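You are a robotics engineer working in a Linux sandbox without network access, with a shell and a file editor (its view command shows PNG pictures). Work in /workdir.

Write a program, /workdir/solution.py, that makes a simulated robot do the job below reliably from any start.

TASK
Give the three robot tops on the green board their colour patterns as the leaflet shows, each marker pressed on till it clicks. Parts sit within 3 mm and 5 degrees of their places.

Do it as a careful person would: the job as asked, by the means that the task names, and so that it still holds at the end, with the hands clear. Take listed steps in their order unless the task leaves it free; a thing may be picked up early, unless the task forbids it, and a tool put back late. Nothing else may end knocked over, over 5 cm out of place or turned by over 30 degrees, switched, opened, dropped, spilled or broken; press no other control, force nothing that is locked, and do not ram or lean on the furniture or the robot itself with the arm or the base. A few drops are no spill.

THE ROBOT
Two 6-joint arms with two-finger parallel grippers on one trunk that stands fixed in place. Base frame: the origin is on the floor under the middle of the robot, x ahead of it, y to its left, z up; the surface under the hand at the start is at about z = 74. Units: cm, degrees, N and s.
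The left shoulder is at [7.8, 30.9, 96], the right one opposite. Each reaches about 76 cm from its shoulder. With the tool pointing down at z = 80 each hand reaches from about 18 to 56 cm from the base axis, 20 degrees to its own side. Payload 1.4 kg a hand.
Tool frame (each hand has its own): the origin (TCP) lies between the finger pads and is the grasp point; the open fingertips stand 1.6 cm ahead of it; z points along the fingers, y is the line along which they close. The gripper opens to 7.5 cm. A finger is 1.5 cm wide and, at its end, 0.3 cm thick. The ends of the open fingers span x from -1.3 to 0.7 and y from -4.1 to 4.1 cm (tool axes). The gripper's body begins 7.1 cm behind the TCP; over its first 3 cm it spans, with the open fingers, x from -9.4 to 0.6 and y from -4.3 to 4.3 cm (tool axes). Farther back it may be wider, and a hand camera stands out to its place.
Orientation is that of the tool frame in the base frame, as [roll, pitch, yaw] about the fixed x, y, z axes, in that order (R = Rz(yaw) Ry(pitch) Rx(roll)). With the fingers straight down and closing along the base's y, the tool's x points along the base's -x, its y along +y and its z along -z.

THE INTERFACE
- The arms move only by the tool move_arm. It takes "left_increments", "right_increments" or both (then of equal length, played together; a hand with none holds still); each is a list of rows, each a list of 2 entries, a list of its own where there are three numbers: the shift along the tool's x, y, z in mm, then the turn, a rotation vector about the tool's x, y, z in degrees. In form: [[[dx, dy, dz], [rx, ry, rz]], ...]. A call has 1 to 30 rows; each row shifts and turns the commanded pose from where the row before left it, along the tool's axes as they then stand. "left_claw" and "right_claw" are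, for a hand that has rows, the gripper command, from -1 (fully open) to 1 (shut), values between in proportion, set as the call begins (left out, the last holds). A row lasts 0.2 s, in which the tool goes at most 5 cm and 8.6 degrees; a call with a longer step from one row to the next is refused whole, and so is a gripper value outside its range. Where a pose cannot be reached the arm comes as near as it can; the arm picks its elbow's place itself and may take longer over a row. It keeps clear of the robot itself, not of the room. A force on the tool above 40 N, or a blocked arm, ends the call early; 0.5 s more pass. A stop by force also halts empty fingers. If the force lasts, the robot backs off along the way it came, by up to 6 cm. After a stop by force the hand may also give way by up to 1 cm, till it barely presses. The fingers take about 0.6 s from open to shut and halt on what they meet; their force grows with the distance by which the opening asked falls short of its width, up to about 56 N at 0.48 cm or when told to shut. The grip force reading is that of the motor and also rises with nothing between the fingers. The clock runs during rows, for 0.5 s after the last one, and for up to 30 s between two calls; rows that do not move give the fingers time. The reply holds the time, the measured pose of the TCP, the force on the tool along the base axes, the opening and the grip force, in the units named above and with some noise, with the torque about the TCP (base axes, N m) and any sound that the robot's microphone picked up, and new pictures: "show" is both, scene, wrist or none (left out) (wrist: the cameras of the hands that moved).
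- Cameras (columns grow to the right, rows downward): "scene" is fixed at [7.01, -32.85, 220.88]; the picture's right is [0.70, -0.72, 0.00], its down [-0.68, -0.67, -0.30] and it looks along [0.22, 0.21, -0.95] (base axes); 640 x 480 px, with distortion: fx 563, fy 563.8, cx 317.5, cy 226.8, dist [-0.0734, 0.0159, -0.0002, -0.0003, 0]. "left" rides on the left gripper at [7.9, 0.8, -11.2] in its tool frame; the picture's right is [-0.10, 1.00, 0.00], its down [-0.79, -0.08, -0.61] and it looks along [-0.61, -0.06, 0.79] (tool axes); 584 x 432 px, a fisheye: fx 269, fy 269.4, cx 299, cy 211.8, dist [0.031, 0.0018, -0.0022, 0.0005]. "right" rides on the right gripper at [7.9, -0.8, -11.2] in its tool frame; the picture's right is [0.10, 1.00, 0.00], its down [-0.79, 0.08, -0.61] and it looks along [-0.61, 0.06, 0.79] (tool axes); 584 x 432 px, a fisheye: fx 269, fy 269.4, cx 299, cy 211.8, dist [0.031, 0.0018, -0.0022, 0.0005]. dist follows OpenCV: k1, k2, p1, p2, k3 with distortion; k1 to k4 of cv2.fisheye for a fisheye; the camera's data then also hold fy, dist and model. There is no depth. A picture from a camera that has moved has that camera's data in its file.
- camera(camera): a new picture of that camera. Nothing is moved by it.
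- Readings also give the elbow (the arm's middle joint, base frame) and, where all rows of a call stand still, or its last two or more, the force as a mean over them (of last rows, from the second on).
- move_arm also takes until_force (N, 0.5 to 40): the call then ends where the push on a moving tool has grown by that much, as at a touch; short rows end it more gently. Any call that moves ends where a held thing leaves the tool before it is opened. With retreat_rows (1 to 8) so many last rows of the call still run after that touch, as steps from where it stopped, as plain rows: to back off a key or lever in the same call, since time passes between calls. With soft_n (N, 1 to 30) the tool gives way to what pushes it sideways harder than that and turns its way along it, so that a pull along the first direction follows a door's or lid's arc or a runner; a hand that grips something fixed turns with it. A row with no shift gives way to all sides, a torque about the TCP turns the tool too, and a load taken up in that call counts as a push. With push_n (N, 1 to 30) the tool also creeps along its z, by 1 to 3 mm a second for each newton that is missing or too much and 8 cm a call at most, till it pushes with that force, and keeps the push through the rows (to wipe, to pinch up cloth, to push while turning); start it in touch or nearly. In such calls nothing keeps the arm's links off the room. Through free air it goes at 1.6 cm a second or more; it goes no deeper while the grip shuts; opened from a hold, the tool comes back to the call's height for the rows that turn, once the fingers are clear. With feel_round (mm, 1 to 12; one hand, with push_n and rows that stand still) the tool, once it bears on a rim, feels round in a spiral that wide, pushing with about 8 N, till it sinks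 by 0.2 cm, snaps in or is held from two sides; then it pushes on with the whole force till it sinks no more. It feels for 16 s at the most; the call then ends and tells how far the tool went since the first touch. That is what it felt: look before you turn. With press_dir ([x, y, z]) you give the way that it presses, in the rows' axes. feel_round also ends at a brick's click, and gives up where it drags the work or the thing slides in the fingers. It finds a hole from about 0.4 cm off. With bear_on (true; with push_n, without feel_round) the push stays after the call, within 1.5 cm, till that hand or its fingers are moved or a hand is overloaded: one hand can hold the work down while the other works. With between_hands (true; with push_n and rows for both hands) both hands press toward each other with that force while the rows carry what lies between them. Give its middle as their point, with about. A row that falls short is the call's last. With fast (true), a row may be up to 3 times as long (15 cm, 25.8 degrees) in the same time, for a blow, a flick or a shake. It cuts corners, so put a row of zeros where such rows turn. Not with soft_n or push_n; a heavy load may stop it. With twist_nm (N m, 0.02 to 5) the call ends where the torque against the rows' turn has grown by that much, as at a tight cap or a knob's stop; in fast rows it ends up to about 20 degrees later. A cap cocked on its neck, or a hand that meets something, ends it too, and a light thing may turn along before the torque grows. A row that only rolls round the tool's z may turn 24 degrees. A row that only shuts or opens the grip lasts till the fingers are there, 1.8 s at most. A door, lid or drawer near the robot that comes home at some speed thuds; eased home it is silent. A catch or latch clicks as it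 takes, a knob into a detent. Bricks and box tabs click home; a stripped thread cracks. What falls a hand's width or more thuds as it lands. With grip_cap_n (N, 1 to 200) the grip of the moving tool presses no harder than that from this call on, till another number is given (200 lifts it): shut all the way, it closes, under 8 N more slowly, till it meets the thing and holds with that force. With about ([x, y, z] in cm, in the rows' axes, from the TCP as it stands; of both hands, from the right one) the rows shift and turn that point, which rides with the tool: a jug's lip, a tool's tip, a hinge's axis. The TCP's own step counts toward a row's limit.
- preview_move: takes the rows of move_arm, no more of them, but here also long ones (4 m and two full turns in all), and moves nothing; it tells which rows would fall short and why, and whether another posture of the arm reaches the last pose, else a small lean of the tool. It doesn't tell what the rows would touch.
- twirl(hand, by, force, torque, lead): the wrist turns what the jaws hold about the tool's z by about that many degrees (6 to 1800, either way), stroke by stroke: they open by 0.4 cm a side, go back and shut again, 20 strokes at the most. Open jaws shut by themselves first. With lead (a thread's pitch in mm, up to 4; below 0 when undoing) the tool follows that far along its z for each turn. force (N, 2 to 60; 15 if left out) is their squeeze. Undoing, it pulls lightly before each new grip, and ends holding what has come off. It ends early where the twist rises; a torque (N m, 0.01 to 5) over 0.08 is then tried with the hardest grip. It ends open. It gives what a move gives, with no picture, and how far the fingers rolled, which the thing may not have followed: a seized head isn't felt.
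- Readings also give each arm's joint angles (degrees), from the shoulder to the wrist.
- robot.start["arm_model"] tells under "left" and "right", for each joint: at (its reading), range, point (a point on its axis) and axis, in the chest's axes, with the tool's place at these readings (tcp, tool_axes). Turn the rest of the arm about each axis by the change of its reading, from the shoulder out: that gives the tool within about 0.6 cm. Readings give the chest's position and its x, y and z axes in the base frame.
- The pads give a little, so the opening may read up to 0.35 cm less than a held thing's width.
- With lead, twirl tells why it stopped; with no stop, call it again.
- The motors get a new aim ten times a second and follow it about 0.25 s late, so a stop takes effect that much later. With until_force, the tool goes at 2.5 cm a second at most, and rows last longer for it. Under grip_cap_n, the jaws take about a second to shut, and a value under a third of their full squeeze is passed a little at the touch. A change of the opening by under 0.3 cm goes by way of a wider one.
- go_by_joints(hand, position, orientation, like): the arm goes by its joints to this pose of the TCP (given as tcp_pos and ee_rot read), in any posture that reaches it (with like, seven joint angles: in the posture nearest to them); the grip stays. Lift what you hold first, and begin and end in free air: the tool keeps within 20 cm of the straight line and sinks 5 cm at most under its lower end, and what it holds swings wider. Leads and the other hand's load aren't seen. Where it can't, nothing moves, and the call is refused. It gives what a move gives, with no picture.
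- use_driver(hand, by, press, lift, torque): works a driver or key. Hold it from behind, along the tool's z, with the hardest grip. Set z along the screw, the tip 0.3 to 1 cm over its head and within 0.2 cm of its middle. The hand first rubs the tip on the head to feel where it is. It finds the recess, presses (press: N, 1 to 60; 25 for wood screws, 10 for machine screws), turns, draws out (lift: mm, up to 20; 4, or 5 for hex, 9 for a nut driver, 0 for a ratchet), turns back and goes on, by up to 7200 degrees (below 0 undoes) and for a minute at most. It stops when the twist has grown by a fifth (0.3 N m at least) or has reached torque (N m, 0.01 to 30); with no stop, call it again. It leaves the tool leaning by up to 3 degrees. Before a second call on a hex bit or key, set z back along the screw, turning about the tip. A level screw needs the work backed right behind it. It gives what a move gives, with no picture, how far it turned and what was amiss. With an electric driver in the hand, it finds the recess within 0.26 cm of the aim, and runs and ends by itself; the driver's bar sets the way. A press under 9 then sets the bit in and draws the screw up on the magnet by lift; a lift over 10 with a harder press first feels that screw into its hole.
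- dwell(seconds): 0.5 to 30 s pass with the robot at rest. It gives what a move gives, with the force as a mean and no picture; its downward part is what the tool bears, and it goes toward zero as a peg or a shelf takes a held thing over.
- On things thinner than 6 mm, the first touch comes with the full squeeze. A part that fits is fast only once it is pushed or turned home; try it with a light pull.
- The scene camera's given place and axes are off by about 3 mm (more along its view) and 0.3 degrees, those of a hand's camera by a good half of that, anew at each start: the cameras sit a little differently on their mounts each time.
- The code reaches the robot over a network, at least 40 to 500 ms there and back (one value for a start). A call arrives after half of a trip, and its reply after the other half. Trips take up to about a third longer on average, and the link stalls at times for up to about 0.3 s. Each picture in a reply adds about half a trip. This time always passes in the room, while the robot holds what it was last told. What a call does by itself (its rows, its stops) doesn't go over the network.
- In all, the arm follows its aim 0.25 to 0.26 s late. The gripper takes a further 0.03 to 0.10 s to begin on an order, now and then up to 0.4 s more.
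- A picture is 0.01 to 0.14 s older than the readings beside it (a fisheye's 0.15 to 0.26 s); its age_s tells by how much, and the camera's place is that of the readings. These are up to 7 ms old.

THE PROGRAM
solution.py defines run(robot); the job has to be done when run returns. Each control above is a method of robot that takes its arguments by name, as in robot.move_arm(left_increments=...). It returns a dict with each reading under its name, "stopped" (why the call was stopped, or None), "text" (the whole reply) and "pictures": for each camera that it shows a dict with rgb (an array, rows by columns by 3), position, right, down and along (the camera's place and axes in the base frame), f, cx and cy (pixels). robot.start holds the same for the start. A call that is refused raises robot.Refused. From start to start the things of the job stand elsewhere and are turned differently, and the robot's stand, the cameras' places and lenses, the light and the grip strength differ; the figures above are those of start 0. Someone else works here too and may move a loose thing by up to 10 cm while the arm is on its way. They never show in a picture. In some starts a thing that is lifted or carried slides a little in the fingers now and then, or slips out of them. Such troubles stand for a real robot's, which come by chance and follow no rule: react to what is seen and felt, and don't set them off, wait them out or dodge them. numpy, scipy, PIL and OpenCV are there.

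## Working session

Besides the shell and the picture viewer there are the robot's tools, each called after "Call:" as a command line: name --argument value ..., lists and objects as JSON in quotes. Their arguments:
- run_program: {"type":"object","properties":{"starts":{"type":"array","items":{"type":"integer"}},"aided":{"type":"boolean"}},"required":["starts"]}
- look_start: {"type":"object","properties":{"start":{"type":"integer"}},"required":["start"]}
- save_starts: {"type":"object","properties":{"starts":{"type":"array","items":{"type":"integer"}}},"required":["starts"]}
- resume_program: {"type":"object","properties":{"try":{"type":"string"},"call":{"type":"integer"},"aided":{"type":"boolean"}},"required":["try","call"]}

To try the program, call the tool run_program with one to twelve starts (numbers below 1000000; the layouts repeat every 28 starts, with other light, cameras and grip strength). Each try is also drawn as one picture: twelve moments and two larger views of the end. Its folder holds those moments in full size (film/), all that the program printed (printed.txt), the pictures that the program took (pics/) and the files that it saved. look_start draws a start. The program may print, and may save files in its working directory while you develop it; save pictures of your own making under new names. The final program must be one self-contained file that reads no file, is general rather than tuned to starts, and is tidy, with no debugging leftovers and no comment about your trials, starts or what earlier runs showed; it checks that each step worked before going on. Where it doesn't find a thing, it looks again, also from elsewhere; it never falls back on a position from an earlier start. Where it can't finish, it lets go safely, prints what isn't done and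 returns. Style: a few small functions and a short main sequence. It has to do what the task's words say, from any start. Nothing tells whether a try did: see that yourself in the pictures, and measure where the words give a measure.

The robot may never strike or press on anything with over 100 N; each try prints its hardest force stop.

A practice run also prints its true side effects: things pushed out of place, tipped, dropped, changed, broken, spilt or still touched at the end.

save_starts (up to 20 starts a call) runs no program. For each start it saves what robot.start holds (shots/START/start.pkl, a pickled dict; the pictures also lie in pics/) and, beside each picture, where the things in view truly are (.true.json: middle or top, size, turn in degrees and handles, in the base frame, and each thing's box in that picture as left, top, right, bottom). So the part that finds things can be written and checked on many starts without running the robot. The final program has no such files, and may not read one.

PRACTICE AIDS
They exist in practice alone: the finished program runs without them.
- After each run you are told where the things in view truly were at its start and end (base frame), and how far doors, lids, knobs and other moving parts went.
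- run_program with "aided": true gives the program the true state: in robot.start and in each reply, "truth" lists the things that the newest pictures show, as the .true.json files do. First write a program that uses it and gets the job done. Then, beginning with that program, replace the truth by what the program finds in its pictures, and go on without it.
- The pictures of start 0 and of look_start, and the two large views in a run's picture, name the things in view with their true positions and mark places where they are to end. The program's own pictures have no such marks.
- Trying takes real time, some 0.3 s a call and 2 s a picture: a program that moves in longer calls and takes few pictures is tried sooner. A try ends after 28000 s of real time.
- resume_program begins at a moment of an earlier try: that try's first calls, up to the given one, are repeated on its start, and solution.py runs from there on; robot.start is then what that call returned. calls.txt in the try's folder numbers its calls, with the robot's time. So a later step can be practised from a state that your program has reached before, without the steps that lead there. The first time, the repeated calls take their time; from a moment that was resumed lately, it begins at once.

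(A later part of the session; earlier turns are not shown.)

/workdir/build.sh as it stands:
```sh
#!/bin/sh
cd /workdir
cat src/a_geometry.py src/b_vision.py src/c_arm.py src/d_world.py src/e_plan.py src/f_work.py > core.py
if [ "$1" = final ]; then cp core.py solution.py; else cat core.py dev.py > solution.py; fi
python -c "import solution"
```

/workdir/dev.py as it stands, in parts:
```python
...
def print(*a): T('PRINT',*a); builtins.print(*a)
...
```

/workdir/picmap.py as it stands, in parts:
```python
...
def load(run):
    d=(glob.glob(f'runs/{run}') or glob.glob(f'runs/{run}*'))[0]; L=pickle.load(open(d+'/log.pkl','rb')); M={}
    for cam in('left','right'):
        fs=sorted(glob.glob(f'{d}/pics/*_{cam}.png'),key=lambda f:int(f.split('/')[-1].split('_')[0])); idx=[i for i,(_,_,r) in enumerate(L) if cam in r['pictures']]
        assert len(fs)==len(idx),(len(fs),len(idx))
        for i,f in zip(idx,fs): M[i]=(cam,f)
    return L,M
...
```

View /workdir/tmp/v.png

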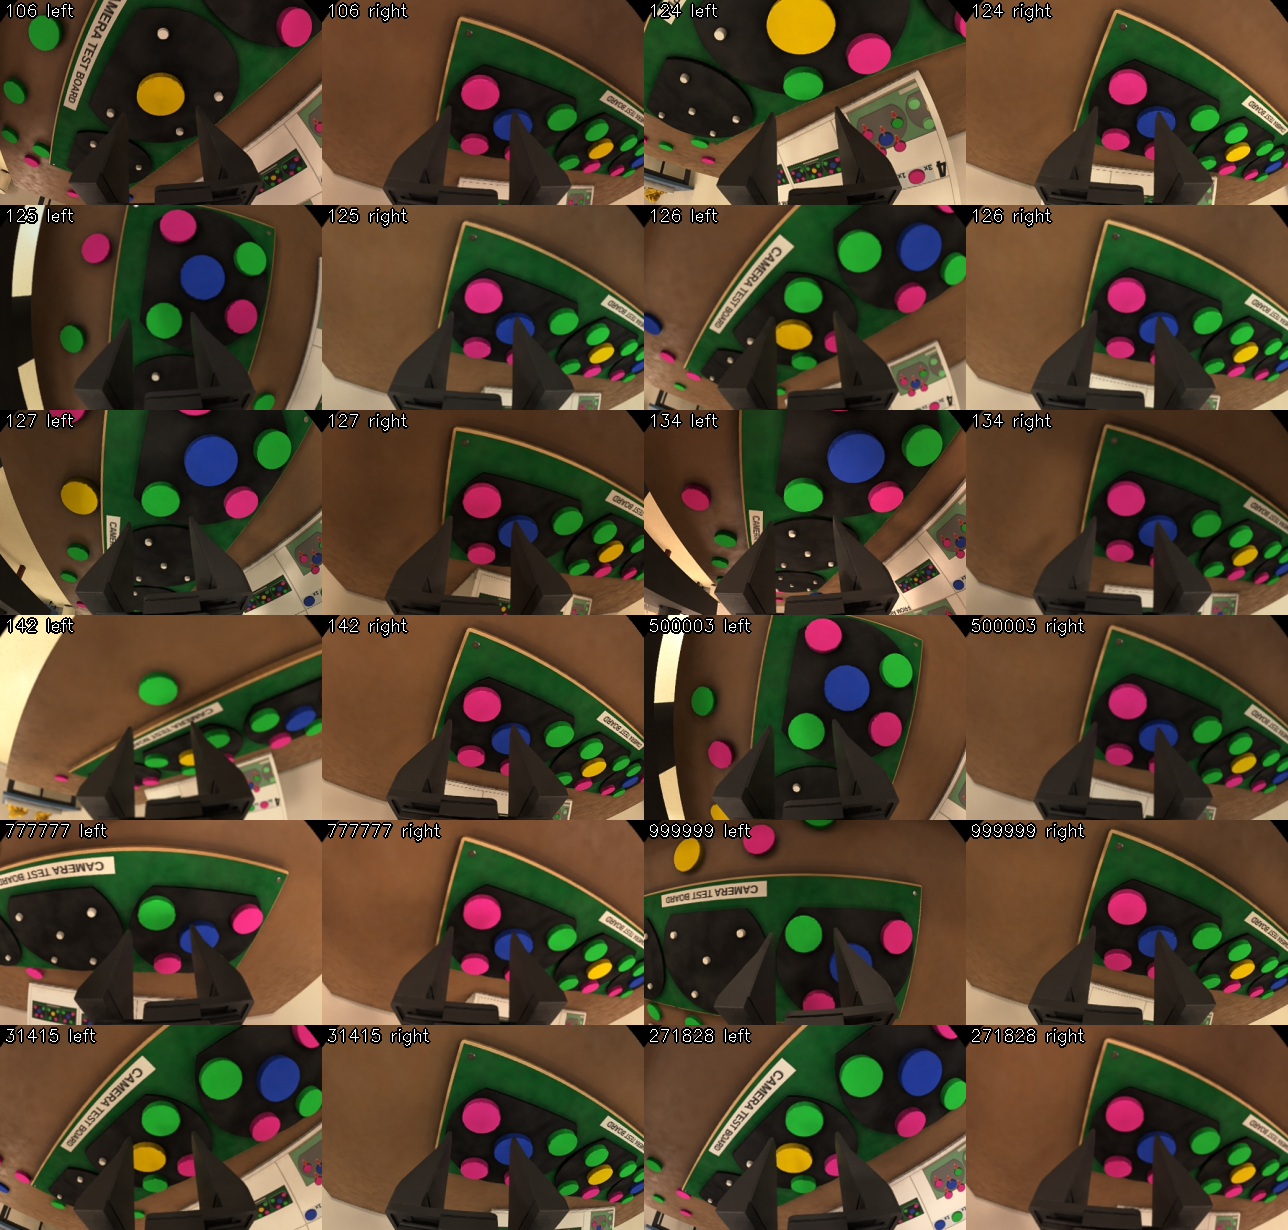

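View /workdir/runs/031_start125/film.png

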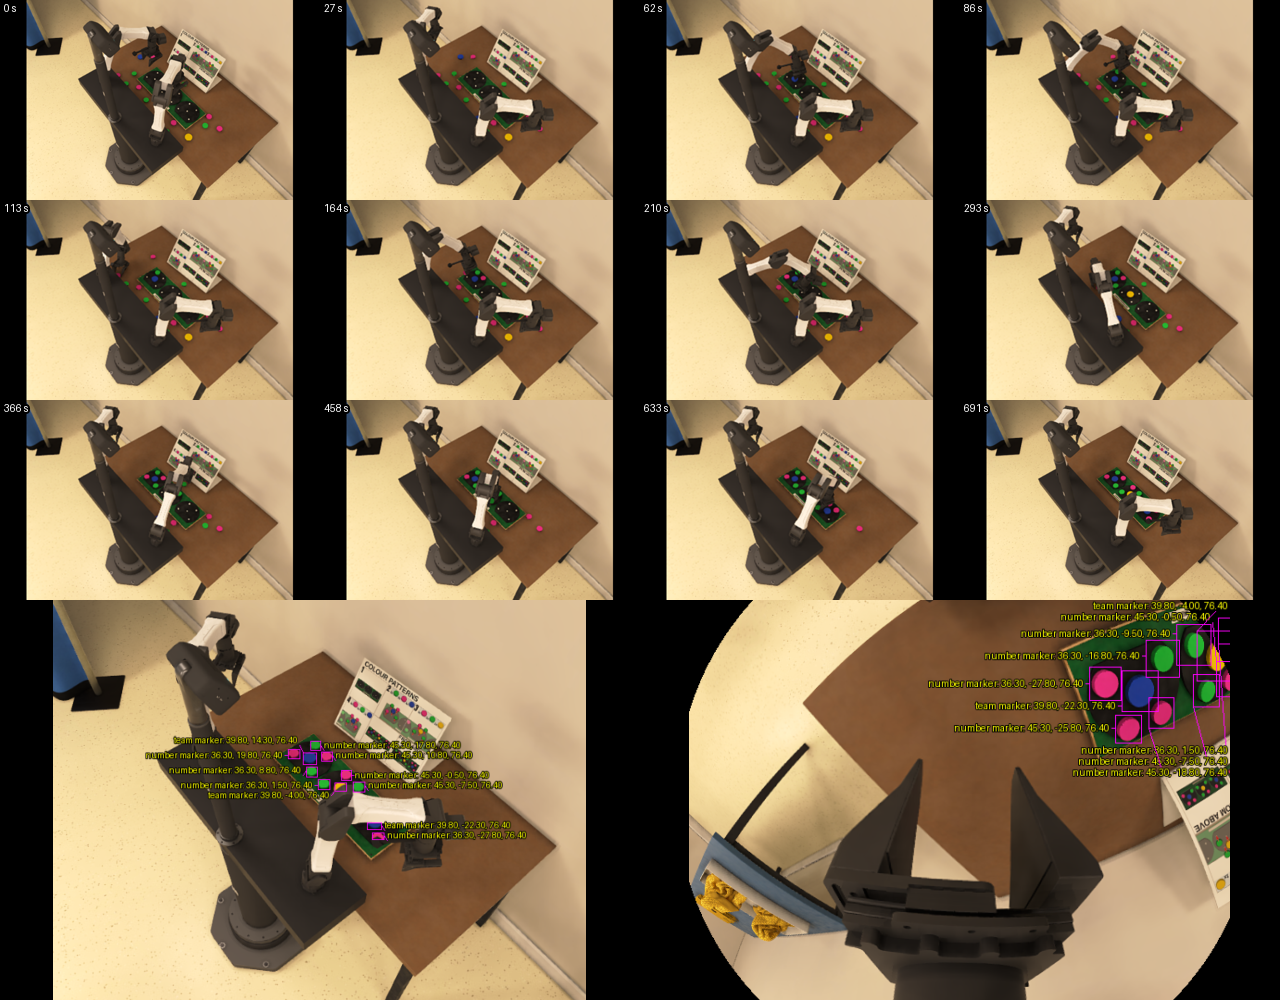

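```bash
cd /workdir && python - <<'EOF'
import cv2, numpy as np, json
sel=[('125',s+'_right') for s in ('195','198','202','205','212')]+[('106',s+'_left') for s in ('096','116','137')]
ims=[]
for st,s in sel:
    d=f'runs/031_start{st}/pics/'
    im=cv2.resize(cv2.imread(d+s+'.png'),None,fx=0.55,fy=0.55,interpolation=cv2.INTER_AREA)
    print(st,s,np.round(json.load(open(d+s+'.json'))['position'],1))
    cv2.putText(im,st+' '+s,(4,16),0,0.5,(255,255,255),1); ims.append(im)
cv2.imwrite('tmp/s.png',np.vstack([np.hstack(ims[i:i+4]) for i in range(0,8,4)]))
EOF
grep -nE "open\(|pickle|truth|TODO|trial[s ]|start [0-9]|debug" solution.py; md5sum solution.py runs/031_start125/solution.py
```

```text
125 195_right [ 34.6 -10.4  88.8]
125 198_right [ 17.  -27.9  92.3]
125 202_right [ 16.2 -26.   92.9]
125 205_right [ 32.2 -38.   88.6]
125 212_right [ 28.4 -15.8  89.6]
106 096_left [26.5 19.3 90.5]
106 116_left [32.2 13.1 89.7]
106 137_left [32.2 -3.  87. ]
1002:    for trial in range(8):
1004:        aim = slot.seat + (CHANCE.normal(0, 0.03 * max(trial - 2, 0), 3) - drift) * [1, 1, 0]
3deea5aa1dc6f41fcb031db00c9d8515  solution.py
3deea5aa1dc6f41fcb031db00c9d8515  runs/031_start125/solution.py
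```

View /workdir/tmp/s.png

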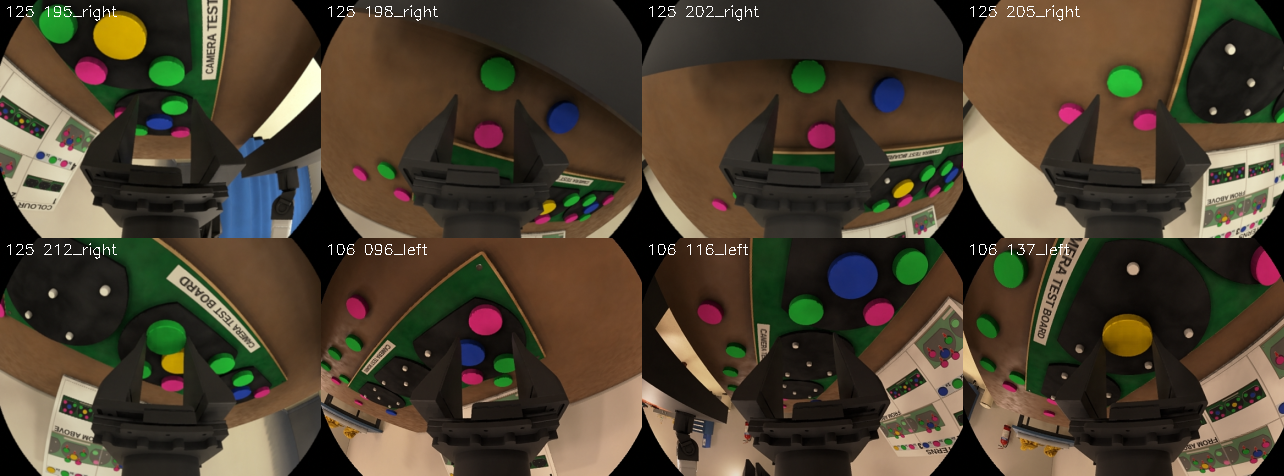

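Call:
run_program --starts '[153,181,209,130,158,186,148,176,137,165,170,198]' --aided false

```text
start 153: the program ran to its end; ended at 626 s after 248 calls; force stops 0; side effects: none; picture: runs/032_start153/film.png
truly, at the start (base frame, cm): team marker middle [20.6, -13.6, 74.5], turned -156.0 degrees; number marker middle [26.3, 16.7, 74.5], turned 121.0 degrees; number marker middle [42.5, -37.9, 74.5], turned -121.0 degrees; number marker middle [31.4, 29.7, 74.5], turned 99.0 degrees; number marker middle [48.4, -45.8, 74.5], turned 88.0 degrees; team marker middle [27.6, -37.2, 74.5], turned -12.0 degrees; number marker middle [20.7, 25.6, 74.5], turned -101.0 degrees; number marker middle [18.8, -24.9, 74.5], turned 82.0 degrees; number marker middle [54.0, 34.6, 74.5], turned -172.0 degrees; number marker middle [55.0, -2.4, 74.5], turned -105.0 degrees; team marker middle [45.9, 41.0, 74.5], turned -160.0 degrees; number marker middle [23.6, 4.1, 74.5], turned -148.0 degrees; number marker middle [27.0, -22.7, 74.5], turned -108.0 degrees; number marker middle [20.4, 36.3, 74.5], turned 94.0 degrees; number marker middle [49.6, -34.5, 74.5], turned 10.0 degrees; leaflet middle [70.3, 2.9, 87.3], turned -86.0 degrees
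truly, at the end (base frame, cm): team marker middle [39.8, -22.3, 76.4], turned 180.0 degrees; number marker middle [45.3, -0.5, 76.4], turned 91.0 degrees; number marker middle [36.3, -9.5, 76.4], turned -95.0 degrees; number marker middle [45.3, 17.8, 76.4], turned 83.0 degrees; number marker middle [36.3, -27.8, 76.4], turned 142.0 degrees; team marker middle [39.8, -4.0, 76.4], turned 75.0 degrees; number marker middle [36.3, 8.8, 76.4], turned 142.0 degrees; number marker middle [36.3, -16.8, 76.4], turned 65.0 degrees; number marker middle [36.3, 19.8, 76.4], turned 134.0 degrees; number marker middle [36.3, 1.5, 76.4], turned -59.0 degrees; team marker middle [39.8, 14.3, 76.4], turned 160.0 degrees; number marker middle [45.3, -7.5, 76.4], turned 160.0 degrees; number marker middle [45.3, -18.8, 76.4], turned -90.0 degrees; number marker middle [45.3, 10.8, 76.4], turned 18.0 degrees; number marker middle [45.3, -25.8, 76.4], turned 61.0 degrees
Setback: the marker is not between the fingers.
Setback: the right arm fell short.
Setback: the right arm fell short.

start 181: the program ran to its end; ended at 687 s after 251 calls; force stops 0; side effects: none; picture: runs/032_start181/film.png
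truly, at the start (base frame, cm): team marker middle [20.6, -13.6, 74.5], turned -156.0 degrees; number marker middle [26.3, 16.7, 74.5], turned 121.0 degrees; number marker middle [42.5, -37.9, 74.5], turned -121.0 degrees; number marker middle [31.4, 29.7, 74.5], turned 99.0 degrees; number marker middle [48.4, -45.8, 74.5], turned 88.0 degrees; team marker middle [27.6, -37.2, 74.5], turned -12.0 degrees; number marker middle [20.7, 25.6, 74.5], turned -101.0 degrees; number marker middle [18.8, -24.9, 74.5], turned 82.0 degrees; number marker middle [54.0, 34.6, 74.5], turned -172.0 degrees; number marker middle [55.0, -2.4, 74.5], turned -105.0 degrees; team marker middle [45.9, 41.0, 74.5], turned -160.0 degrees; number marker middle [23.6, 4.1, 74.5], turned -148.0 degrees; number marker middle [27.0, -22.7, 74.5], turned -108.0 degrees; number marker middle [20.4, 36.3, 74.5], turned 94.0 degrees; number marker middle [49.6, -34.5, 74.5], turned 10.0 degrees; leaflet middle [70.3, 2.9, 87.3], turned -86.0 degrees
truly, at the end (base frame, cm): team marker middle [39.8, -22.3, 76.4], turned 180.0 degrees; number marker middle [45.3, -0.5, 76.4], turned 91.0 degrees; number marker middle [36.3, -16.8, 76.4], turned -116.0 degrees; number marker middle [45.3, 17.8, 76.4], turned 73.0 degrees; number marker middle [36.3, -27.8, 76.4], turned 142.0 degrees; team marker middle [39.8, -4.0, 76.4], turned 75.0 degrees; number marker middle [36.3, 8.8, 76.4], turned 143.0 degrees; number marker middle [36.3, -9.5, 76.4], turned 96.0 degrees; number marker middle [36.3, 19.8, 76.4], turned 167.0 degrees; number marker middle [36.3, 1.5, 76.4], turned -115.0 degrees; team marker middle [39.8, 14.3, 76.4], turned 159.0 degrees; number marker middle [45.3, -7.5, 76.4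], turned 159.0 degrees; number marker middle [45.3, -18.8, 76.4], turned -101.0 degrees; number marker middle [45.3, 10.8, 76.4], turned -35.0 degrees; number marker middle [45.3, -25.8, 76.4], turned 61.0 degrees
Setback: the marker is not between the fingers.

start 209: the program ran to its end; ended at 705 s after 277 calls; force stops 1, the hardest at 40 N; side effects: none; picture: runs/032_start209/film.png
truly, at the start (base frame, cm): team marker middle [20.6, -13.6, 74.5], turned -156.0 degrees; number marker middle [26.3, 16.7, 74.5], turned 121.0 degrees; number marker middle [42.5, -37.9, 74.5], turned -121.0 degrees; number marker middle [31.4, 29.7, 74.5], turned 99.0 degrees; number marker middle [48.4, -45.8, 74.5], turned 88.0 degrees; team marker middle [27.6, -37.2, 74.5], turned -12.0 degrees; number marker middle [20.7, 25.6, 74.5], turned -101.0 degrees; number marker middle [18.8, -24.9, 74.5], turned 82.0 degrees; number marker middle [54.0, 34.6, 74.5], turned -172.0 degrees; number marker middle [55.0, -2.4, 74.5], turned -105.0 degrees; team marker middle [45.9, 41.0, 74.5], turned -160.0 degrees; number marker middle [23.6, 4.1, 74.5], turned -148.0 degrees; number marker middle [27.0, -22.7, 74.5], turned -108.0 degrees; number marker middle [20.4, 36.3, 74.5], turned 94.0 degrees; number marker middle [49.6, -34.5, 74.5], turned 10.0 degrees; leaflet middle [70.3, 2.9, 87.3], turned -86.0 degrees
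truly, at the end (base frame, cm): team marker middle [39.8, -22.3, 76.4], turned -180.0 degrees; number marker middle [45.3, -0.5, 76.4], turned 89.0 degrees; number marker middle [36.3, -9.5, 76.4], turned -65.0 degrees; number marker middle [45.3, 17.8, 76.4], turned 93.0 degrees; number marker middle [36.3, -27.8, 76.4], turned 141.0 degrees; team marker middle [39.8, -4.0, 76.4], turned 75.0 degrees; number marker middle [36.3, 8.8, 76.4], turned 131.0 degrees; number marker middle [36.3, -16.8, 76.4], turned 88.0 degrees; number marker middle [45.3, 10.8, 76.4], turned 165.0 degrees; number marker middle [36.3, 1.5, 76.4], turned -59.0 degrees; team marker middle [39.8, 14.3, 76.4], turned 159.0 degrees; number marker middle [45.3, -7.5, 76.4], turned 160.0 degrees; number marker middle [45.3, -18.8, 76.4], turned -101.0 degrees; number marker middle [36.3, 19.8, 76.4], turned 41.0 degrees; number marker middle [45.3, -25.8, 76.4], turned 60.0 degrees
Setback: stopped in row 3 (left hand): the force on the tool passed its limit at 40 N (the readings are from after the stop); the commanded pose is now the measured one.
Setback: a green marker is not where it was.
Setback: the right arm fell short.
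Setback: the right arm fell short.
Setback: the right arm fell short.

start 130: the program ran to its end; ended at 654 s after 249 calls; force stops 0; side effects: none; picture: runs/032_start130/film.png
truly, at the start (base frame, cm): team marker middle [26.5, -20.7, 74.5], turned 141.0 degrees; number marker middle [48.4, 46.3, 74.5], turned -167.0 degrees; number marker middle [43.2, -45.2, 74.5], turned 94.0 degrees; number marker middle [45.9, 35.7, 74.5], turned -171.0 degrees; number marker middle [18.2, -16.3, 74.5], turned -113.0 degrees; team marker middle [21.0, 1.5, 74.5], turned 144.0 degrees; number marker middle [25.5, 15.8, 74.5], turned -167.0 degrees; number marker middle [58.7, -41.6, 74.5], turned -58.0 degrees; number marker middle [35.6, 42.4, 74.5], turned 64.0 degrees; number marker middle [26.6, -8.0, 74.5], turned -161.0 degrees; team marker middle [55.4, 28.5, 74.5], turned -122.0 degrees; number marker middle [18.4, 22.4, 74.5], turned -64.0 degrees; number marker middle [23.7, -37.1, 74.5], turned -31.0 degrees; number marker middle [26.0, 28.5, 74.5], turned -143.0 degrees; number marker middle [51.2, -29.3, 74.5], turned 71.0 degrees; leaflet middle [69.5, -2.7, 87.3], turned -92.0 degrees
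truly, at the end (base frame, cm): team marker middle [39.8, -17.3, 76.4], turned 148.0 degrees; number marker middle [45.3, 15.8, 76.4], turned 143.0 degrees; number marker middle [36.3, -11.8, 76.4], turned 106.0 degrees; number marker middle [45.3, 22.8, 76.4], turned 171.0 degrees; number marker middle [45.3, -13.8, 76.4], turned -39.0 degrees; team marker middle [39.8, 1.0, 76.4], turned -138.0 degrees; number marker middle [45.3, -2.5, 76.4], turned 141.0 degrees; number marker middle [36.3, -4.5, 76.4], turned -5.0 degrees; number marker middle [36.3, 24.8, 76.4], turned 32.0 degrees; number marker middle [36.3, 6.5, 76.4], turned 172.0 degrees; team marker middle [39.8, 19.3, 76.4], turned -98.0 degrees; number marker middle [36.3, 13.8, 76.4], turned -41.0 degrees; number marker middle [36.3, -22.8, 76.4], turned 44.0 degrees; number marker middle [45.3, 4.5, 76.4], turned -101.0 degrees; number marker middle [45.3, -20.8, 76.4], turned 124.0 degrees

start 158: the program ran to its end; ended at 691 s after 257 calls; force stops 0; side effects: none; picture: runs/032_start158/film.png
truly, at the start (base frame, cm): team marker middle [26.5, -20.7, 74.5], turned 141.0 degrees; number marker middle [48.4, 46.3, 74.5], turned -167.0 degrees; number marker middle [43.2, -45.2, 74.5], turned 94.0 degrees; number marker middle [45.9, 35.7, 74.5], turned -171.0 degrees; number marker middle [18.2, -16.3, 74.5], turned -113.0 degrees; team marker middle [21.0, 1.5, 74.5], turned 144.0 degrees; number marker middle [25.5, 15.8, 74.5], turned -167.0 degrees; number marker middle [58.7, -41.6, 74.5], turned -58.0 degrees; number marker middle [35.6, 42.4, 74.5], turned 64.0 degrees; number marker middle [26.6, -8.0, 74.5], turned -161.0 degrees; team marker middle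 [55.4, 28.5, 74.5], turned -122.0 degrees; number marker middle [18.4, 22.4, 74.5], turned -64.0 degrees; number marker middle [23.7, -37.1, 74.5], turned -31.0 degrees; number marker middle [26.0, 28.5, 74.5], turned -143.0 degrees; number marker middle [51.2, -29.3, 74.5], turned 71.0 degrees; leaflet middle [69.5, -2.7, 87.3], turned -92.0 degrees
truly, at the end (base frame, cm): team marker middle [39.8, -17.3, 76.4], turned 137.0 degrees; number marker middle [45.3, 15.8, 76.4], turned 143.0 degrees; number marker middle [36.3, -11.8, 76.4], turned 107.0 degrees; number marker middle [45.3, 22.8, 76.4], turned 155.0 degrees; number marker middle [45.3, -13.8, 76.4], turned -29.0 degrees; team marker middle [39.8, 1.0, 76.4], turned 75.0 degrees; number marker middle [45.3, -2.5, 76.4], turned 141.0 degrees; number marker middle [36.3, -4.5, 76.4], turned -5.0 degrees; number marker middle [36.3, 24.8, 76.4], turned 30.0 degrees; number marker middle [36.3, 6.5, 76.4], turned -178.0 degrees; team marker middle [39.8, 19.3, 76.4], turned -98.0 degrees; number marker middle [36.3, 13.8, 76.4], turned -51.0 degrees; number marker middle [36.3, -22.8, 76.4], turned 44.0 degrees; number marker middle [45.3, 4.5, 76.4], turned -101.0 degrees; number marker middle [45.3, -20.8, 76.4], turned 124.0 degrees
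Setback: a green marker lies elsewhere than planned.

start 186: the program ran to its end; ended at 672 s after 244 calls; force stops 0; side effects: none; picture: runs/032_start186/film.png
truly, at the start (base frame, cm): team marker middle [26.5, -20.6, 74.5], turned 141.0 degrees; number marker middle [48.4, 46.3, 74.5], turned -167.0 degrees; number marker middle [43.3, -45.2, 74.5], turned 94.0 degrees; number marker middle [45.9, 35.7, 74.5], turned -171.0 degrees; number marker middle [18.2, -16.3, 74.5], turned -113.0 degrees; team marker middle [21.0, 1.5, 74.5], turned 144.0 degrees; number marker middle [25.5, 15.8, 74.5], turned -167.0 degrees; number marker middle [58.7, -41.6, 74.5], turned -58.0 degrees; number marker middle [35.6, 42.5, 74.5], turned 64.0 degrees; number marker middle [26.6, -8.0, 74.5], turned -161.0 degrees; team marker middle [55.4, 28.5, 74.5], turned -122.0 degrees; number marker middle [18.4, 22.4, 74.5], turned -64.0 degrees; number marker middle [23.7, -37.1, 74.5], turned -31.0 degrees; number marker middle [26.0, 28.5, 74.5], turned -143.0 degrees; number marker middle [51.2, -29.3, 74.5], turned 71.0 degrees; leaflet middle [69.5, -2.7, 87.3], turned -92.0 degrees
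truly, at the end (base frame, cm): team marker middle [39.8, -17.3, 76.4], turned 147.0 degrees; number marker middle [45.3, 15.8, 76.4], turned 143.0 degrees; number marker middle [36.3, -11.8, 76.4], turned 107.0 degrees; number marker middle [45.3, 22.8, 76.4], turned 173.0 degrees; number marker middle [45.3, -13.8, 76.4], turned -39.0 degrees; team marker middle [39.8, 1.0, 76.4], turned 62.0 degrees; number marker middle [45.3, -2.5, 76.4], turned 141.0 degrees; number marker middle [36.3, -4.5, 76.4], turned -5.0 degrees; number marker middle [36.3, 24.8, 76.4], turned 32.0 degrees; number marker middle [36.3, 6.5, 76.4], turned -178.0 degrees; team marker middle [39.8, 19.3, 76.4], turned -98.0 degrees; number marker middle [36.3, 13.8, 76.4], turned -43.0 degrees; number marker middle [36.3, -22.8, 76.4], turned 54.0 degrees; number marker middle [45.3, 4.5, 76.4], turned -102.0 degrees; number marker middle [45.3, -20.8, 76.4], turned 124.0 degrees
Setback: a green marker is not where it was.

start 148: the program ran to its end; ended at 737 s after 249 calls; force stops 0; side effects: none; picture: runs/032_start148/film.png
truly, at the start (base frame, cm): team marker middle [24.9, -25.9, 74.5], turned 49.0 degrees; number marker middle [49.5, 23.8, 74.5], turned -3.0 degrees; number marker middle [56.8, -46.7, 74.5], turned -174.0 degrees; number marker middle [46.3, 37.8, 74.5], turned -75.0 degrees; number marker middle [51.9, -15.7, 74.5], turned -75.0 degrees; team marker middle [22.8, -11.1, 74.5], turned -86.0 degrees; number marker middle [25.8, 2.4, 74.5], turned 37.0 degrees; number marker middle [42.9, -40.6, 74.5], turned 93.0 degrees; number marker middle [32.8, 37.9, 74.5], turned -63.0 degrees; number marker middle [21.5, -17.8, 74.5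], turned -3.0 degrees; team marker middle [67.9, 19.9, 74.5], turned -112.0 degrees; number marker middle [18.8, 4.5, 74.5], turned -3.0 degrees; number marker middle [20.3, -40.0, 74.5], turned -9.0 degrees; number marker middle [32.8, 28.4, 74.5], turned -40.0 degrees; number marker middle [50.4, -50.6, 74.5], turned 74.0 degrees; leaflet middle [67.6, -11.6, 87.3], turned -92.0 degrees
truly, at the end (base frame, cm): team marker middle [39.8, -27.3, 76.4], turned -9.0 degrees; number marker middle [45.3, -5.5, 76.4], turned -16.0 degrees; number marker middle [36.3, -21.8, 76.4], turned -162.0 degrees; number marker middle [45.3, 12.8, 76.4], turned -99.0 degrees; number marker middle [45.3, -23.8, 76.4], turned -62.0 degrees; team marker middle [39.8, -9.0, 76.4], turned -112.0 degrees; number marker middle [45.3, -12.5, 76.4], turned -7.0 degrees; number marker middle [36.3, -14.5, 76.4], turned 176.0 degrees; number marker middle [45.3, 5.8, 76.4], turned -112.0 degrees; number marker middle [36.3, -3.5, 76.4], turned 40.0 degrees; team marker middle [39.8, 9.3, 76.4], turned -113.0 degrees; number marker middle [36.3, 3.8, 76.4], turned 96.0 degrees; number marker middle [45.3, -30.8, 76.4], turned -14.0 degrees; number marker middle [36.3, 14.8, 76.4], turned -64.0 degrees; number marker middle [36.3, -32.8, 76.4], turned 124.0 degrees

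start 176: the program ran to its end; ended at 714 s after 257 calls; force stops 0; side effects: none; picture: runs/032_start176/film.png
truly, at the start (base frame, cm): team marker middle [24.9, -25.9, 74.5], turned 49.0 degrees; number marker middle [49.5, 23.8, 74.5], turned -3.0 degrees; number marker middle [56.8, -46.7, 74.5], turned -174.0 degrees; number marker middle [46.3, 37.8, 74.5], turned -75.0 degrees; number marker middle [51.9, -15.7, 74.5], turned -75.0 degrees; team marker middle [22.8, -11.1, 74.5], turned -86.0 degrees; number marker middle [25.8, 2.4, 74.5], turned 37.0 degrees; number marker middle [42.9, -40.6, 74.5], turned 93.0 degrees; number marker middle [32.8, 37.9, 74.5], turned -63.0 degrees; number marker middle [21.5, -17.8, 74.5], turned -3.0 degrees; team marker middle [67.9, 19.9, 74.5], turned -112.0 degrees; number marker middle [18.8, 4.5, 74.5], turned -3.0 degrees; number marker middle [20.3, -40.0, 74.5], turned -9.0 degrees; number marker middle [32.8, 28.4, 74.5], turned -40.0 degrees; number marker middle [50.4, -50.6, 74.5], turned 74.0 degrees; leaflet middle [67.6, -11.6, 87.3], turned -92.0 degrees
truly, at the end (base frame, cm): team marker middle [39.8, -27.3, 76.4], turned -19.0 degrees; number marker middle [45.3, -5.5, 76.4], turned -16.0 degrees; number marker middle [36.3, -21.8, 76.4], turned -161.0 degrees; number marker middle [45.3, 12.8, 76.4], turned -98.0 degrees; number marker middle [45.3, -23.8, 76.4], turned -63.0 degrees; team marker middle [39.8, -9.0, 76.4], turned -112.0 degrees; number marker middle [45.3, -12.5, 76.4], turned -8.0 degrees; number marker middle [36.3, -14.5, 76.4], turned -174.0 degrees; number marker middle [45.3, 5.8, 76.4], turned -111.0 degrees; number marker middle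 [36.3, -3.5, 76.4], turned 49.0 degrees; team marker middle [39.8, 9.3, 76.4], turned -115.0 degrees; number marker middle [36.3, 3.8, 76.4], turned -52.0 degrees; number marker middle [45.3, -30.8, 76.4], turned -25.0 degrees; number marker middle [36.3, -32.8, 76.4], turned 124.0 degrees

start 137: the program ran to its end; ended at 681 s after 240 calls; force stops 0; side effects: none; picture: runs/032_start137/film.png
truly, at the start (base frame, cm): team marker middle [26.8, -21.8, 74.5], turned 5.0 degrees; number marker middle [37.4, 33.1, 74.5], turned 24.0 degrees; number marker middle [32.1, -41.0, 74.5], turned -21.0 degrees; number marker middle [35.9, 41.3, 74.5], turned -5.0 degrees; number marker middle [50.3, -36.9, 74.5], turned -94.0 degrees; team marker middle [19.9, -6.2, 74.5], turned 80.0 degrees; number marker middle [20.9, 36.9, 74.5], turned -6.0 degrees; number marker middle [23.9, -38.5, 74.5], turned -108.0 degrees; number marker middle [46.8, 33.1, 74.5], turned 58.0 degrees; number marker middle [23.8, 6.8, 74.5], turned -52.0 degrees; team marker middle [26.7, 24.1, 74.5], turned -22.0 degrees; number marker middle [27.2, -10.8, 74.5], turned -115.0 degrees; number marker middle [24.3, -29.3, 74.5], turned -165.0 degrees; number marker middle [60.0, 26.2, 74.5], turned 151.0 degrees; number marker middle [43.4, -29.1, 74.5], turned -60.0 degrees; leaflet middle [64.6, -8.8, 87.3], turned -96.0 degrees
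truly, at the end (base frame, cm): team marker middle [39.8, -17.3, 76.4], turned 24.0 degrees; number marker middle [45.3, 15.8, 76.4], turned -41.0 degrees; number marker middle [36.3, -11.8, 76.4], turned -8.0 degrees; number marker middle [45.3, 22.8, 76.4], turned -35.0 degrees; number marker middle [36.3, -22.8, 76.4], turned -41.0 degrees; team marker middle [39.8, 1.0, 76.4], turned 153.0 degrees; number marker middle [36.3, 13.8, 76.4], turned -48.0 degrees; number marker middle [36.3, -4.5, 76.4], turned -4.0 degrees; number marker middle [36.3, 24.8, 76.4], turned 5.0 degrees; number marker middle [45.3, -2.5, 76.4], turned -20.0 degrees; team marker middle [39.8, 19.3, 76.4], turned 13.0 degrees; number marker middle [36.3, 6.5, 76.4], turned -150.0 degrees; number marker middle [45.3, -13.8, 76.4], turned -75.0 degrees; number marker middle [45.3, 4.5, 76.4], turned 143.0 degrees; number marker middle [45.3, -20.8, 76.4], turned -139.0 degrees
Setback: a blue marker lies elsewhere than planned.

start 165: the program ran to its end; ended at 687 s after 266 calls; force stops 0; side effects: none; picture: runs/032_start165/film.png
truly, at the start (base frame, cm): team marker middle [26.8, -21.8, 74.5], turned 5.0 degrees; number marker middle [37.4, 33.1, 74.5], turned 24.0 degrees; number marker middle [32.1, -41.0, 74.5], turned -21.0 degrees; number marker middle [35.9, 41.3, 74.5], turned -5.0 degrees; number marker middle [50.3, -36.9, 74.5], turned -94.0 degrees; team marker middle [19.9, -6.2, 74.5], turned 80.0 degrees; number marker middle [20.9, 36.9, 74.5], turned -6.0 degrees; number marker middle [23.9, -38.5, 74.5], turned -108.0 degrees; number marker middle [46.8, 33.1, 74.5], turned 58.0 degrees; number marker middle [23.8, 6.8, 74.5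], turned -52.0 degrees; team marker middle [26.7, 24.1, 74.5], turned -22.0 degrees; number marker middle [27.2, -10.8, 74.5], turned -115.0 degrees; number marker middle [24.3, -29.3, 74.5], turned -165.0 degrees; number marker middle [60.0, 26.2, 74.5], turned 151.0 degrees; number marker middle [43.4, -29.1, 74.5], turned -60.0 degrees
truly, at the end (base frame, cm): team marker middle [39.8, -17.3, 76.4], turned 13.0 degrees; number marker middle [45.3, 15.8, 76.4], turned -41.0 degrees; number marker middle [36.3, -11.8, 76.4], turned -7.0 degrees; number marker middle [45.3, 22.8, 76.4], turned -35.0 degrees; number marker middle [36.3, -22.8, 76.4], turned -41.0 degrees; team marker middle [39.8, 1.0, 76.4], turned 163.0 degrees; number marker middle [36.3, 13.8, 76.4], turned -49.0 degrees; number marker middle [36.3, -4.5, 76.4], turned -14.0 degrees; number marker middle [36.3, 24.8, 76.4], turned 4.0 degrees; number marker middle [45.3, -2.5, 76.4], turned -111.0 degrees; team marker middle [39.8, 19.3, 76.4], turned -24.0 degrees; number marker middle [36.3, 6.5, 76.4], turned -150.0 degrees; number marker middle [45.3, -20.8, 76.4], turned -85.0 degrees; number marker middle [45.3, 4.5, 76.4], turned 143.0 degrees; number marker middle [45.3, -13.8, 76.4], turned -130.0 degrees

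start 170: the program ran to its end; ended at 800 s after 282 calls; force stops 0; side effects: none; picture: runs/032_start170/film.png
truly, at the start (base frame, cm): team marker middle [36.6, -9.8, 74.5], turned -5.0 degrees; number marker middle [63.6, 28.3, 74.5], turned 63.0 degrees; number marker middle [31.7, -27.7, 74.5], turned 52.0 degrees; number marker middle [76.6, 25.7, 74.5], turned -175.0 degrees; number marker middle [27.6, -4.6, 74.5], turned 9.0 degrees; team marker middle [29.7, 15.0, 74.5], turned 36.0 degrees; number marker middle [36.4, 50.5, 74.5], turned 166.0 degrees; number marker middle [67.9, -30.6, 74.5], turned -157.0 degrees; number marker middle [33.9, 40.2, 74.5], turned -8.0 degrees; number marker middle [51.9, 38.9, 74.5], turned -121.0 degrees; team marker middle [32.8, 26.4, 74.5], turned -4.0 degrees; number marker middle [48.2, -36.8, 74.5], turned -176.0 degrees; number marker middle [29.4, -11.8, 74.5], turned 115.0 degrees; number marker middle [56.0, 49.9, 74.5], turned -96.0 degrees; number marker middle [40.9, -31.4, 74.5], turned 147.0 degrees
truly, at the end (base frame, cm): team marker middle [49.8, -12.3, 76.4], turned 4.0 degrees; number marker middle [55.3, 9.5, 76.4], turned 53.0 degrees; number marker middle [55.3, 2.5, 76.4], turned 30.0 degrees; number marker middle [46.3, -6.8, 76.4], turned 136.0 degrees; number marker middle [55.3, -8.8, 76.4], turned -27.0 degrees; team marker middle [49.8, 6.0, 76.4], turned 39.0 degrees; number marker middle [55.3, 27.8, 76.4], turned 130.0 degrees; number marker middle [46.3, 11.5, 76.4], turned -70.0 degrees; number marker middle [46.3, 29.8, 76.4], turned -37.0 degrees; number marker middle [46.3, 18.8, 76.4], turned -127.0 degrees; team marker middle [49.8,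 24.3, 76.4], turned -4.0 degrees; number marker middle [46.3, 0.5, 76.4], turned -130.0 degrees; number marker middle [55.3, -15.8, 76.4], turned 94.0 degrees; number marker middle [55.3, 20.8, 76.4], turned -128.0 degrees; number marker middle [46.3, -17.8, 76.4], turned 166.0 degrees

start 198: the program ran to its end; ended at 743 s after 275 calls; force stops 0; side effects: none; picture: runs/032_start198/film.png
truly, at the start (base frame, cm): team marker middle [36.6, -9.8, 74.5], turned -5.0 degrees; number marker middle [63.6, 28.4, 74.5], turned 63.0 degrees; number marker middle [31.7, -27.6, 74.5], turned 52.0 degrees; number marker middle [76.6, 25.7, 74.5], turned -175.0 degrees; number marker middle [27.6, -4.5, 74.5], turned 9.0 degrees; team marker middle [29.7, 15.0, 74.5], turned 36.0 degrees; number marker middle [36.4, 50.6, 74.5], turned 166.0 degrees; number marker middle [67.9, -30.5, 74.5], turned -157.0 degrees; number marker middle [33.9, 40.2, 74.5], turned -8.0 degrees; number marker middle [51.9, 38.9, 74.5], turned -121.0 degrees; team marker middle [32.8, 26.4, 74.5], turned -4.0 degrees; number marker middle [48.2, -36.7, 74.5], turned -176.0 degrees; number marker middle [29.4, -11.8, 74.5], turned 115.0 degrees; number marker middle [56.0, 49.9, 74.5], turned -96.0 degrees; number marker middle [40.9, -31.4, 74.5], turned 147.0 degrees
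truly, at the end (base frame, cm): team marker middle [49.8, -12.3, 76.4], turned 4.0 degrees; number marker middle [55.3, 9.5, 76.4], turned 53.0 degrees; number marker middle [46.3, 11.5, 76.4], turned 72.0 degrees; number marker middle [55.3, 2.5, 76.4], turned -175.0 degrees; number marker middle [55.3, -8.8, 76.4], turned -27.0 degrees; team marker middle [49.8, 6.0, 76.4], turned 40.0 degrees; number marker middle [55.3, 27.8, 76.4], turned 129.0 degrees; number marker middle [46.3, 0.5, 76.4], turned -123.0 degrees; number marker middle [46.3, 29.8, 76.4], turned -37.0 degrees; number marker middle [46.3, 18.8, 76.4], turned -127.0 degrees; team marker middle [49.8, 24.3, 76.4], turned -3.0 degrees; number marker middle [46.3, -6.8, 76.4], turned -177.0 degrees; number marker middle [55.3, -15.8, 76.4], turned 94.0 degrees; number marker middle [55.3, 20.8, 76.4], turned -128.0 degrees; number marker middle [46.3, -17.8, 76.4], turned 166.0 degrees
```

```bash
cd /workdir && cp solution.py old/final_032.py && ./build.sh
```

```text
(no output)
```

Call:
run_program --starts '[153,181,209]' --aided true

```text
start 153: the program ran to its end; ended at 624 s after 244 calls; force stops 0; side effects: none; picture: runs/033_start153/film.png
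truly, at the start (base frame, cm): team marker middle [20.6, -13.6, 74.5], turned -156.0 degrees; number marker middle [26.3, 16.7, 74.5], turned 121.0 degrees; number marker middle [42.5, -37.9, 74.5], turned -121.0 degrees; number marker middle [31.4, 29.7, 74.5], turned 99.0 degrees; number marker middle [48.4, -45.8, 74.5], turned 88.0 degrees; team marker middle [27.6, -37.2, 74.5], turned -12.0 degrees; number marker middle [20.7, 25.6, 74.5], turned -101.0 degrees; number marker middle [18.8, -24.9, 74.5], turned 82.0 degrees; number marker middle [54.0, 34.6, 74.5], turned -172.0 degrees; number marker middle [55.0, -2.4, 74.5], turned -105.0 degrees; team marker middle [45.9, 41.0, 74.5], turned -160.0 degrees; number marker middle [23.6, 4.1, 74.5], turned -148.0 degrees; number marker middle [27.0, -22.7, 74.5], turned -108.0 degrees; number marker middle [20.4, 36.3, 74.5], turned 94.0 degrees; number marker middle [49.6, -34.5, 74.5], turned 10.0 degrees; leaflet middle [70.3, 2.9, 87.3], turned -86.0 degrees
truly, at the end (base frame, cm): team marker middle [39.8, -22.3, 76.4], turned -180.0 degrees; number marker middle [45.3, -0.5, 76.4], turned 91.0 degrees; number marker middle [36.3, -16.8, 76.4], turned -117.0 degrees; number marker middle [45.3, 17.8, 76.4], turned 83.0 degrees; number marker middle [36.3, -27.8, 76.4], turned 142.0 degrees; team marker middle [39.8, -4.0, 76.4], turned 75.0 degrees; number marker middle [36.3, 8.8, 76.4], turned 142.0 degrees; number marker middle [36.3, -9.5, 76.4], turned 86.0 degrees; number marker middle [36.3, 19.8, 76.4], turned 134.0 degrees; number marker middle [36.3, 1.5, 76.4], turned -59.0 degrees; team marker middle [39.8, 14.3, 76.4], turned 133.0 degrees; number marker middle [45.3, -7.5, 76.4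], turned 160.0 degrees; number marker middle [45.3, -18.8, 76.4], turned -90.0 degrees; number marker middle [45.3, 10.8, 76.4], turned -46.0 degrees; number marker middle [45.3, -25.8, 76.4], turned 62.0 degrees
Setback: a blue marker lies elsewhere than planned.
Setback: the right arm fell short.
{'pick': 17, 'fit': 15, 'press': 16, 'let_go': 15} real 957 pics 79

start 181: the program ran to its end; ended at 686 s after 252 calls; force stops 0; side effects: none; picture: runs/033_start181/film.png
truly, at the start (base frame, cm): team marker middle [20.6, -13.6, 74.5], turned -156.0 degrees; number marker middle [26.3, 16.7, 74.5], turned 121.0 degrees; number marker middle [42.5, -37.9, 74.5], turned -121.0 degrees; number marker middle [31.4, 29.7, 74.5], turned 99.0 degrees; number marker middle [48.4, -45.8, 74.5], turned 88.0 degrees; team marker middle [27.6, -37.2, 74.5], turned -12.0 degrees; number marker middle [20.7, 25.6, 74.5], turned -101.0 degrees; number marker middle [18.8, -24.9, 74.5], turned 82.0 degrees; number marker middle [54.0, 34.6, 74.5], turned -172.0 degrees; number marker middle [55.0, -2.4, 74.5], turned -105.0 degrees; team marker middle [45.9, 41.0, 74.5], turned -160.0 degrees; number marker middle [23.6, 4.1, 74.5], turned -148.0 degrees; number marker middle [27.0, -22.7, 74.5], turned -108.0 degrees; number marker middle [20.4, 36.3, 74.5], turned 94.0 degrees; number marker middle [49.6, -34.5, 74.5], turned 10.0 degrees; leaflet middle [70.3, 2.9, 87.3], turned -86.0 degrees
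truly, at the end (base frame, cm): team marker middle [39.8, -22.3, 76.4], turned 179.0 degrees; number marker middle [45.3, -0.5, 76.4], turned 90.0 degrees; number marker middle [36.3, -16.8, 76.4], turned -116.0 degrees; number marker middle [45.3, 17.8, 76.4], turned 73.0 degrees; number marker middle [36.3, -27.8, 76.4], turned 142.0 degrees; team marker middle [39.8, -4.0, 76.4], turned 75.0 degrees; number marker middle [36.3, 8.8, 76.4], turned 153.0 degrees; number marker middle [36.3, -9.5, 76.4], turned 98.0 degrees; number marker middle [36.3, 19.8, 76.4], turned 134.0 degrees; number marker middle [36.3, 1.5, 76.4], turned -59.0 degrees; team marker middle [39.8, 14.3, 76.4], turned 159.0 degrees; number marker middle [45.3, -7.5, 76.4], turned 160.0 degrees; number marker middle [45.3, -18.8, 76.4], turned -102.0 degrees; number marker middle [45.3, 10.8, 76.4], turned -35.0 degrees; number marker middle [45.3, -25.8, 76.4], turned 62.0 degrees
Setback: the marker is not between the fingers.
{'pick': 16, 'fit': 15, 'press': 16, 'let_go': 15, 'search': 1} real 1011 pics 79

start 209: the program ran to its end; ended at 627 s after 245 calls; force stops 0; side effects: none; picture: runs/033_start209/film.png
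truly, at the start (base frame, cm): team marker middle [20.6, -13.6, 74.5], turned -156.0 degrees; number marker middle [26.3, 16.7, 74.5], turned 121.0 degrees; number marker middle [42.5, -37.9, 74.5], turned -121.0 degrees; number marker middle [31.4, 29.7, 74.5], turned 99.0 degrees; number marker middle [48.4, -45.8, 74.5], turned 88.0 degrees; team marker middle [27.6, -37.2, 74.5], turned -12.0 degrees; number marker middle [20.7, 25.6, 74.5], turned -101.0 degrees; number marker middle [18.8, -24.9, 74.5], turned 82.0 degrees; number marker middle [54.0, 34.6, 74.5], turned -172.0 degrees; number marker middle [55.0, -2.4, 74.5], turned -105.0 degrees; team marker middle [45.9, 41.0, 74.5], turned -160.0 degrees; number marker middle [23.6, 4.1, 74.5], turned -148.0 degrees; number marker middle [27.0, -22.7, 74.5], turned -108.0 degrees; number marker middle [20.4, 36.3, 74.5], turned 94.0 degrees; number marker middle [49.6, -34.5, 74.5], turned 10.0 degrees; leaflet middle [70.3, 2.9, 87.3], turned -86.0 degrees
truly, at the end (base frame, cm): team marker middle [39.8, -22.3, 76.4], turned -180.0 degrees; number marker middle [45.3, -0.5, 76.4], turned 90.0 degrees; number marker middle [36.3, -16.8, 76.4], turned -117.0 degrees; number marker middle [45.3, 17.8, 76.4], turned 93.0 degrees; number marker middle [36.3, -27.8, 76.4], turned 141.0 degrees; team marker middle [39.8, -4.0, 76.4], turned 65.0 degrees; number marker middle [36.3, 8.8, 76.4], turned 173.0 degrees; number marker middle [36.3, -9.5, 76.4], turned 98.0 degrees; number marker middle [36.3, 19.8, 76.4], turned 134.0 degrees; number marker middle [36.3, 1.5, 76.4], turned -116.0 degrees; team marker middle [39.8, 14.3, 76.4], turned 159.0 degrees; number marker middle [45.3, -7.5, 76.4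], turned 160.0 degrees; number marker middle [45.3, -18.8, 76.4], turned -101.0 degrees; number marker middle [45.3, 10.8, 76.4], turned -16.0 degrees; number marker middle [45.3, -25.8, 76.4], turned 60.0 degrees
{'pick': 15, 'fit': 15, 'press': 15, 'let_go': 15} real 949 pics 77
```

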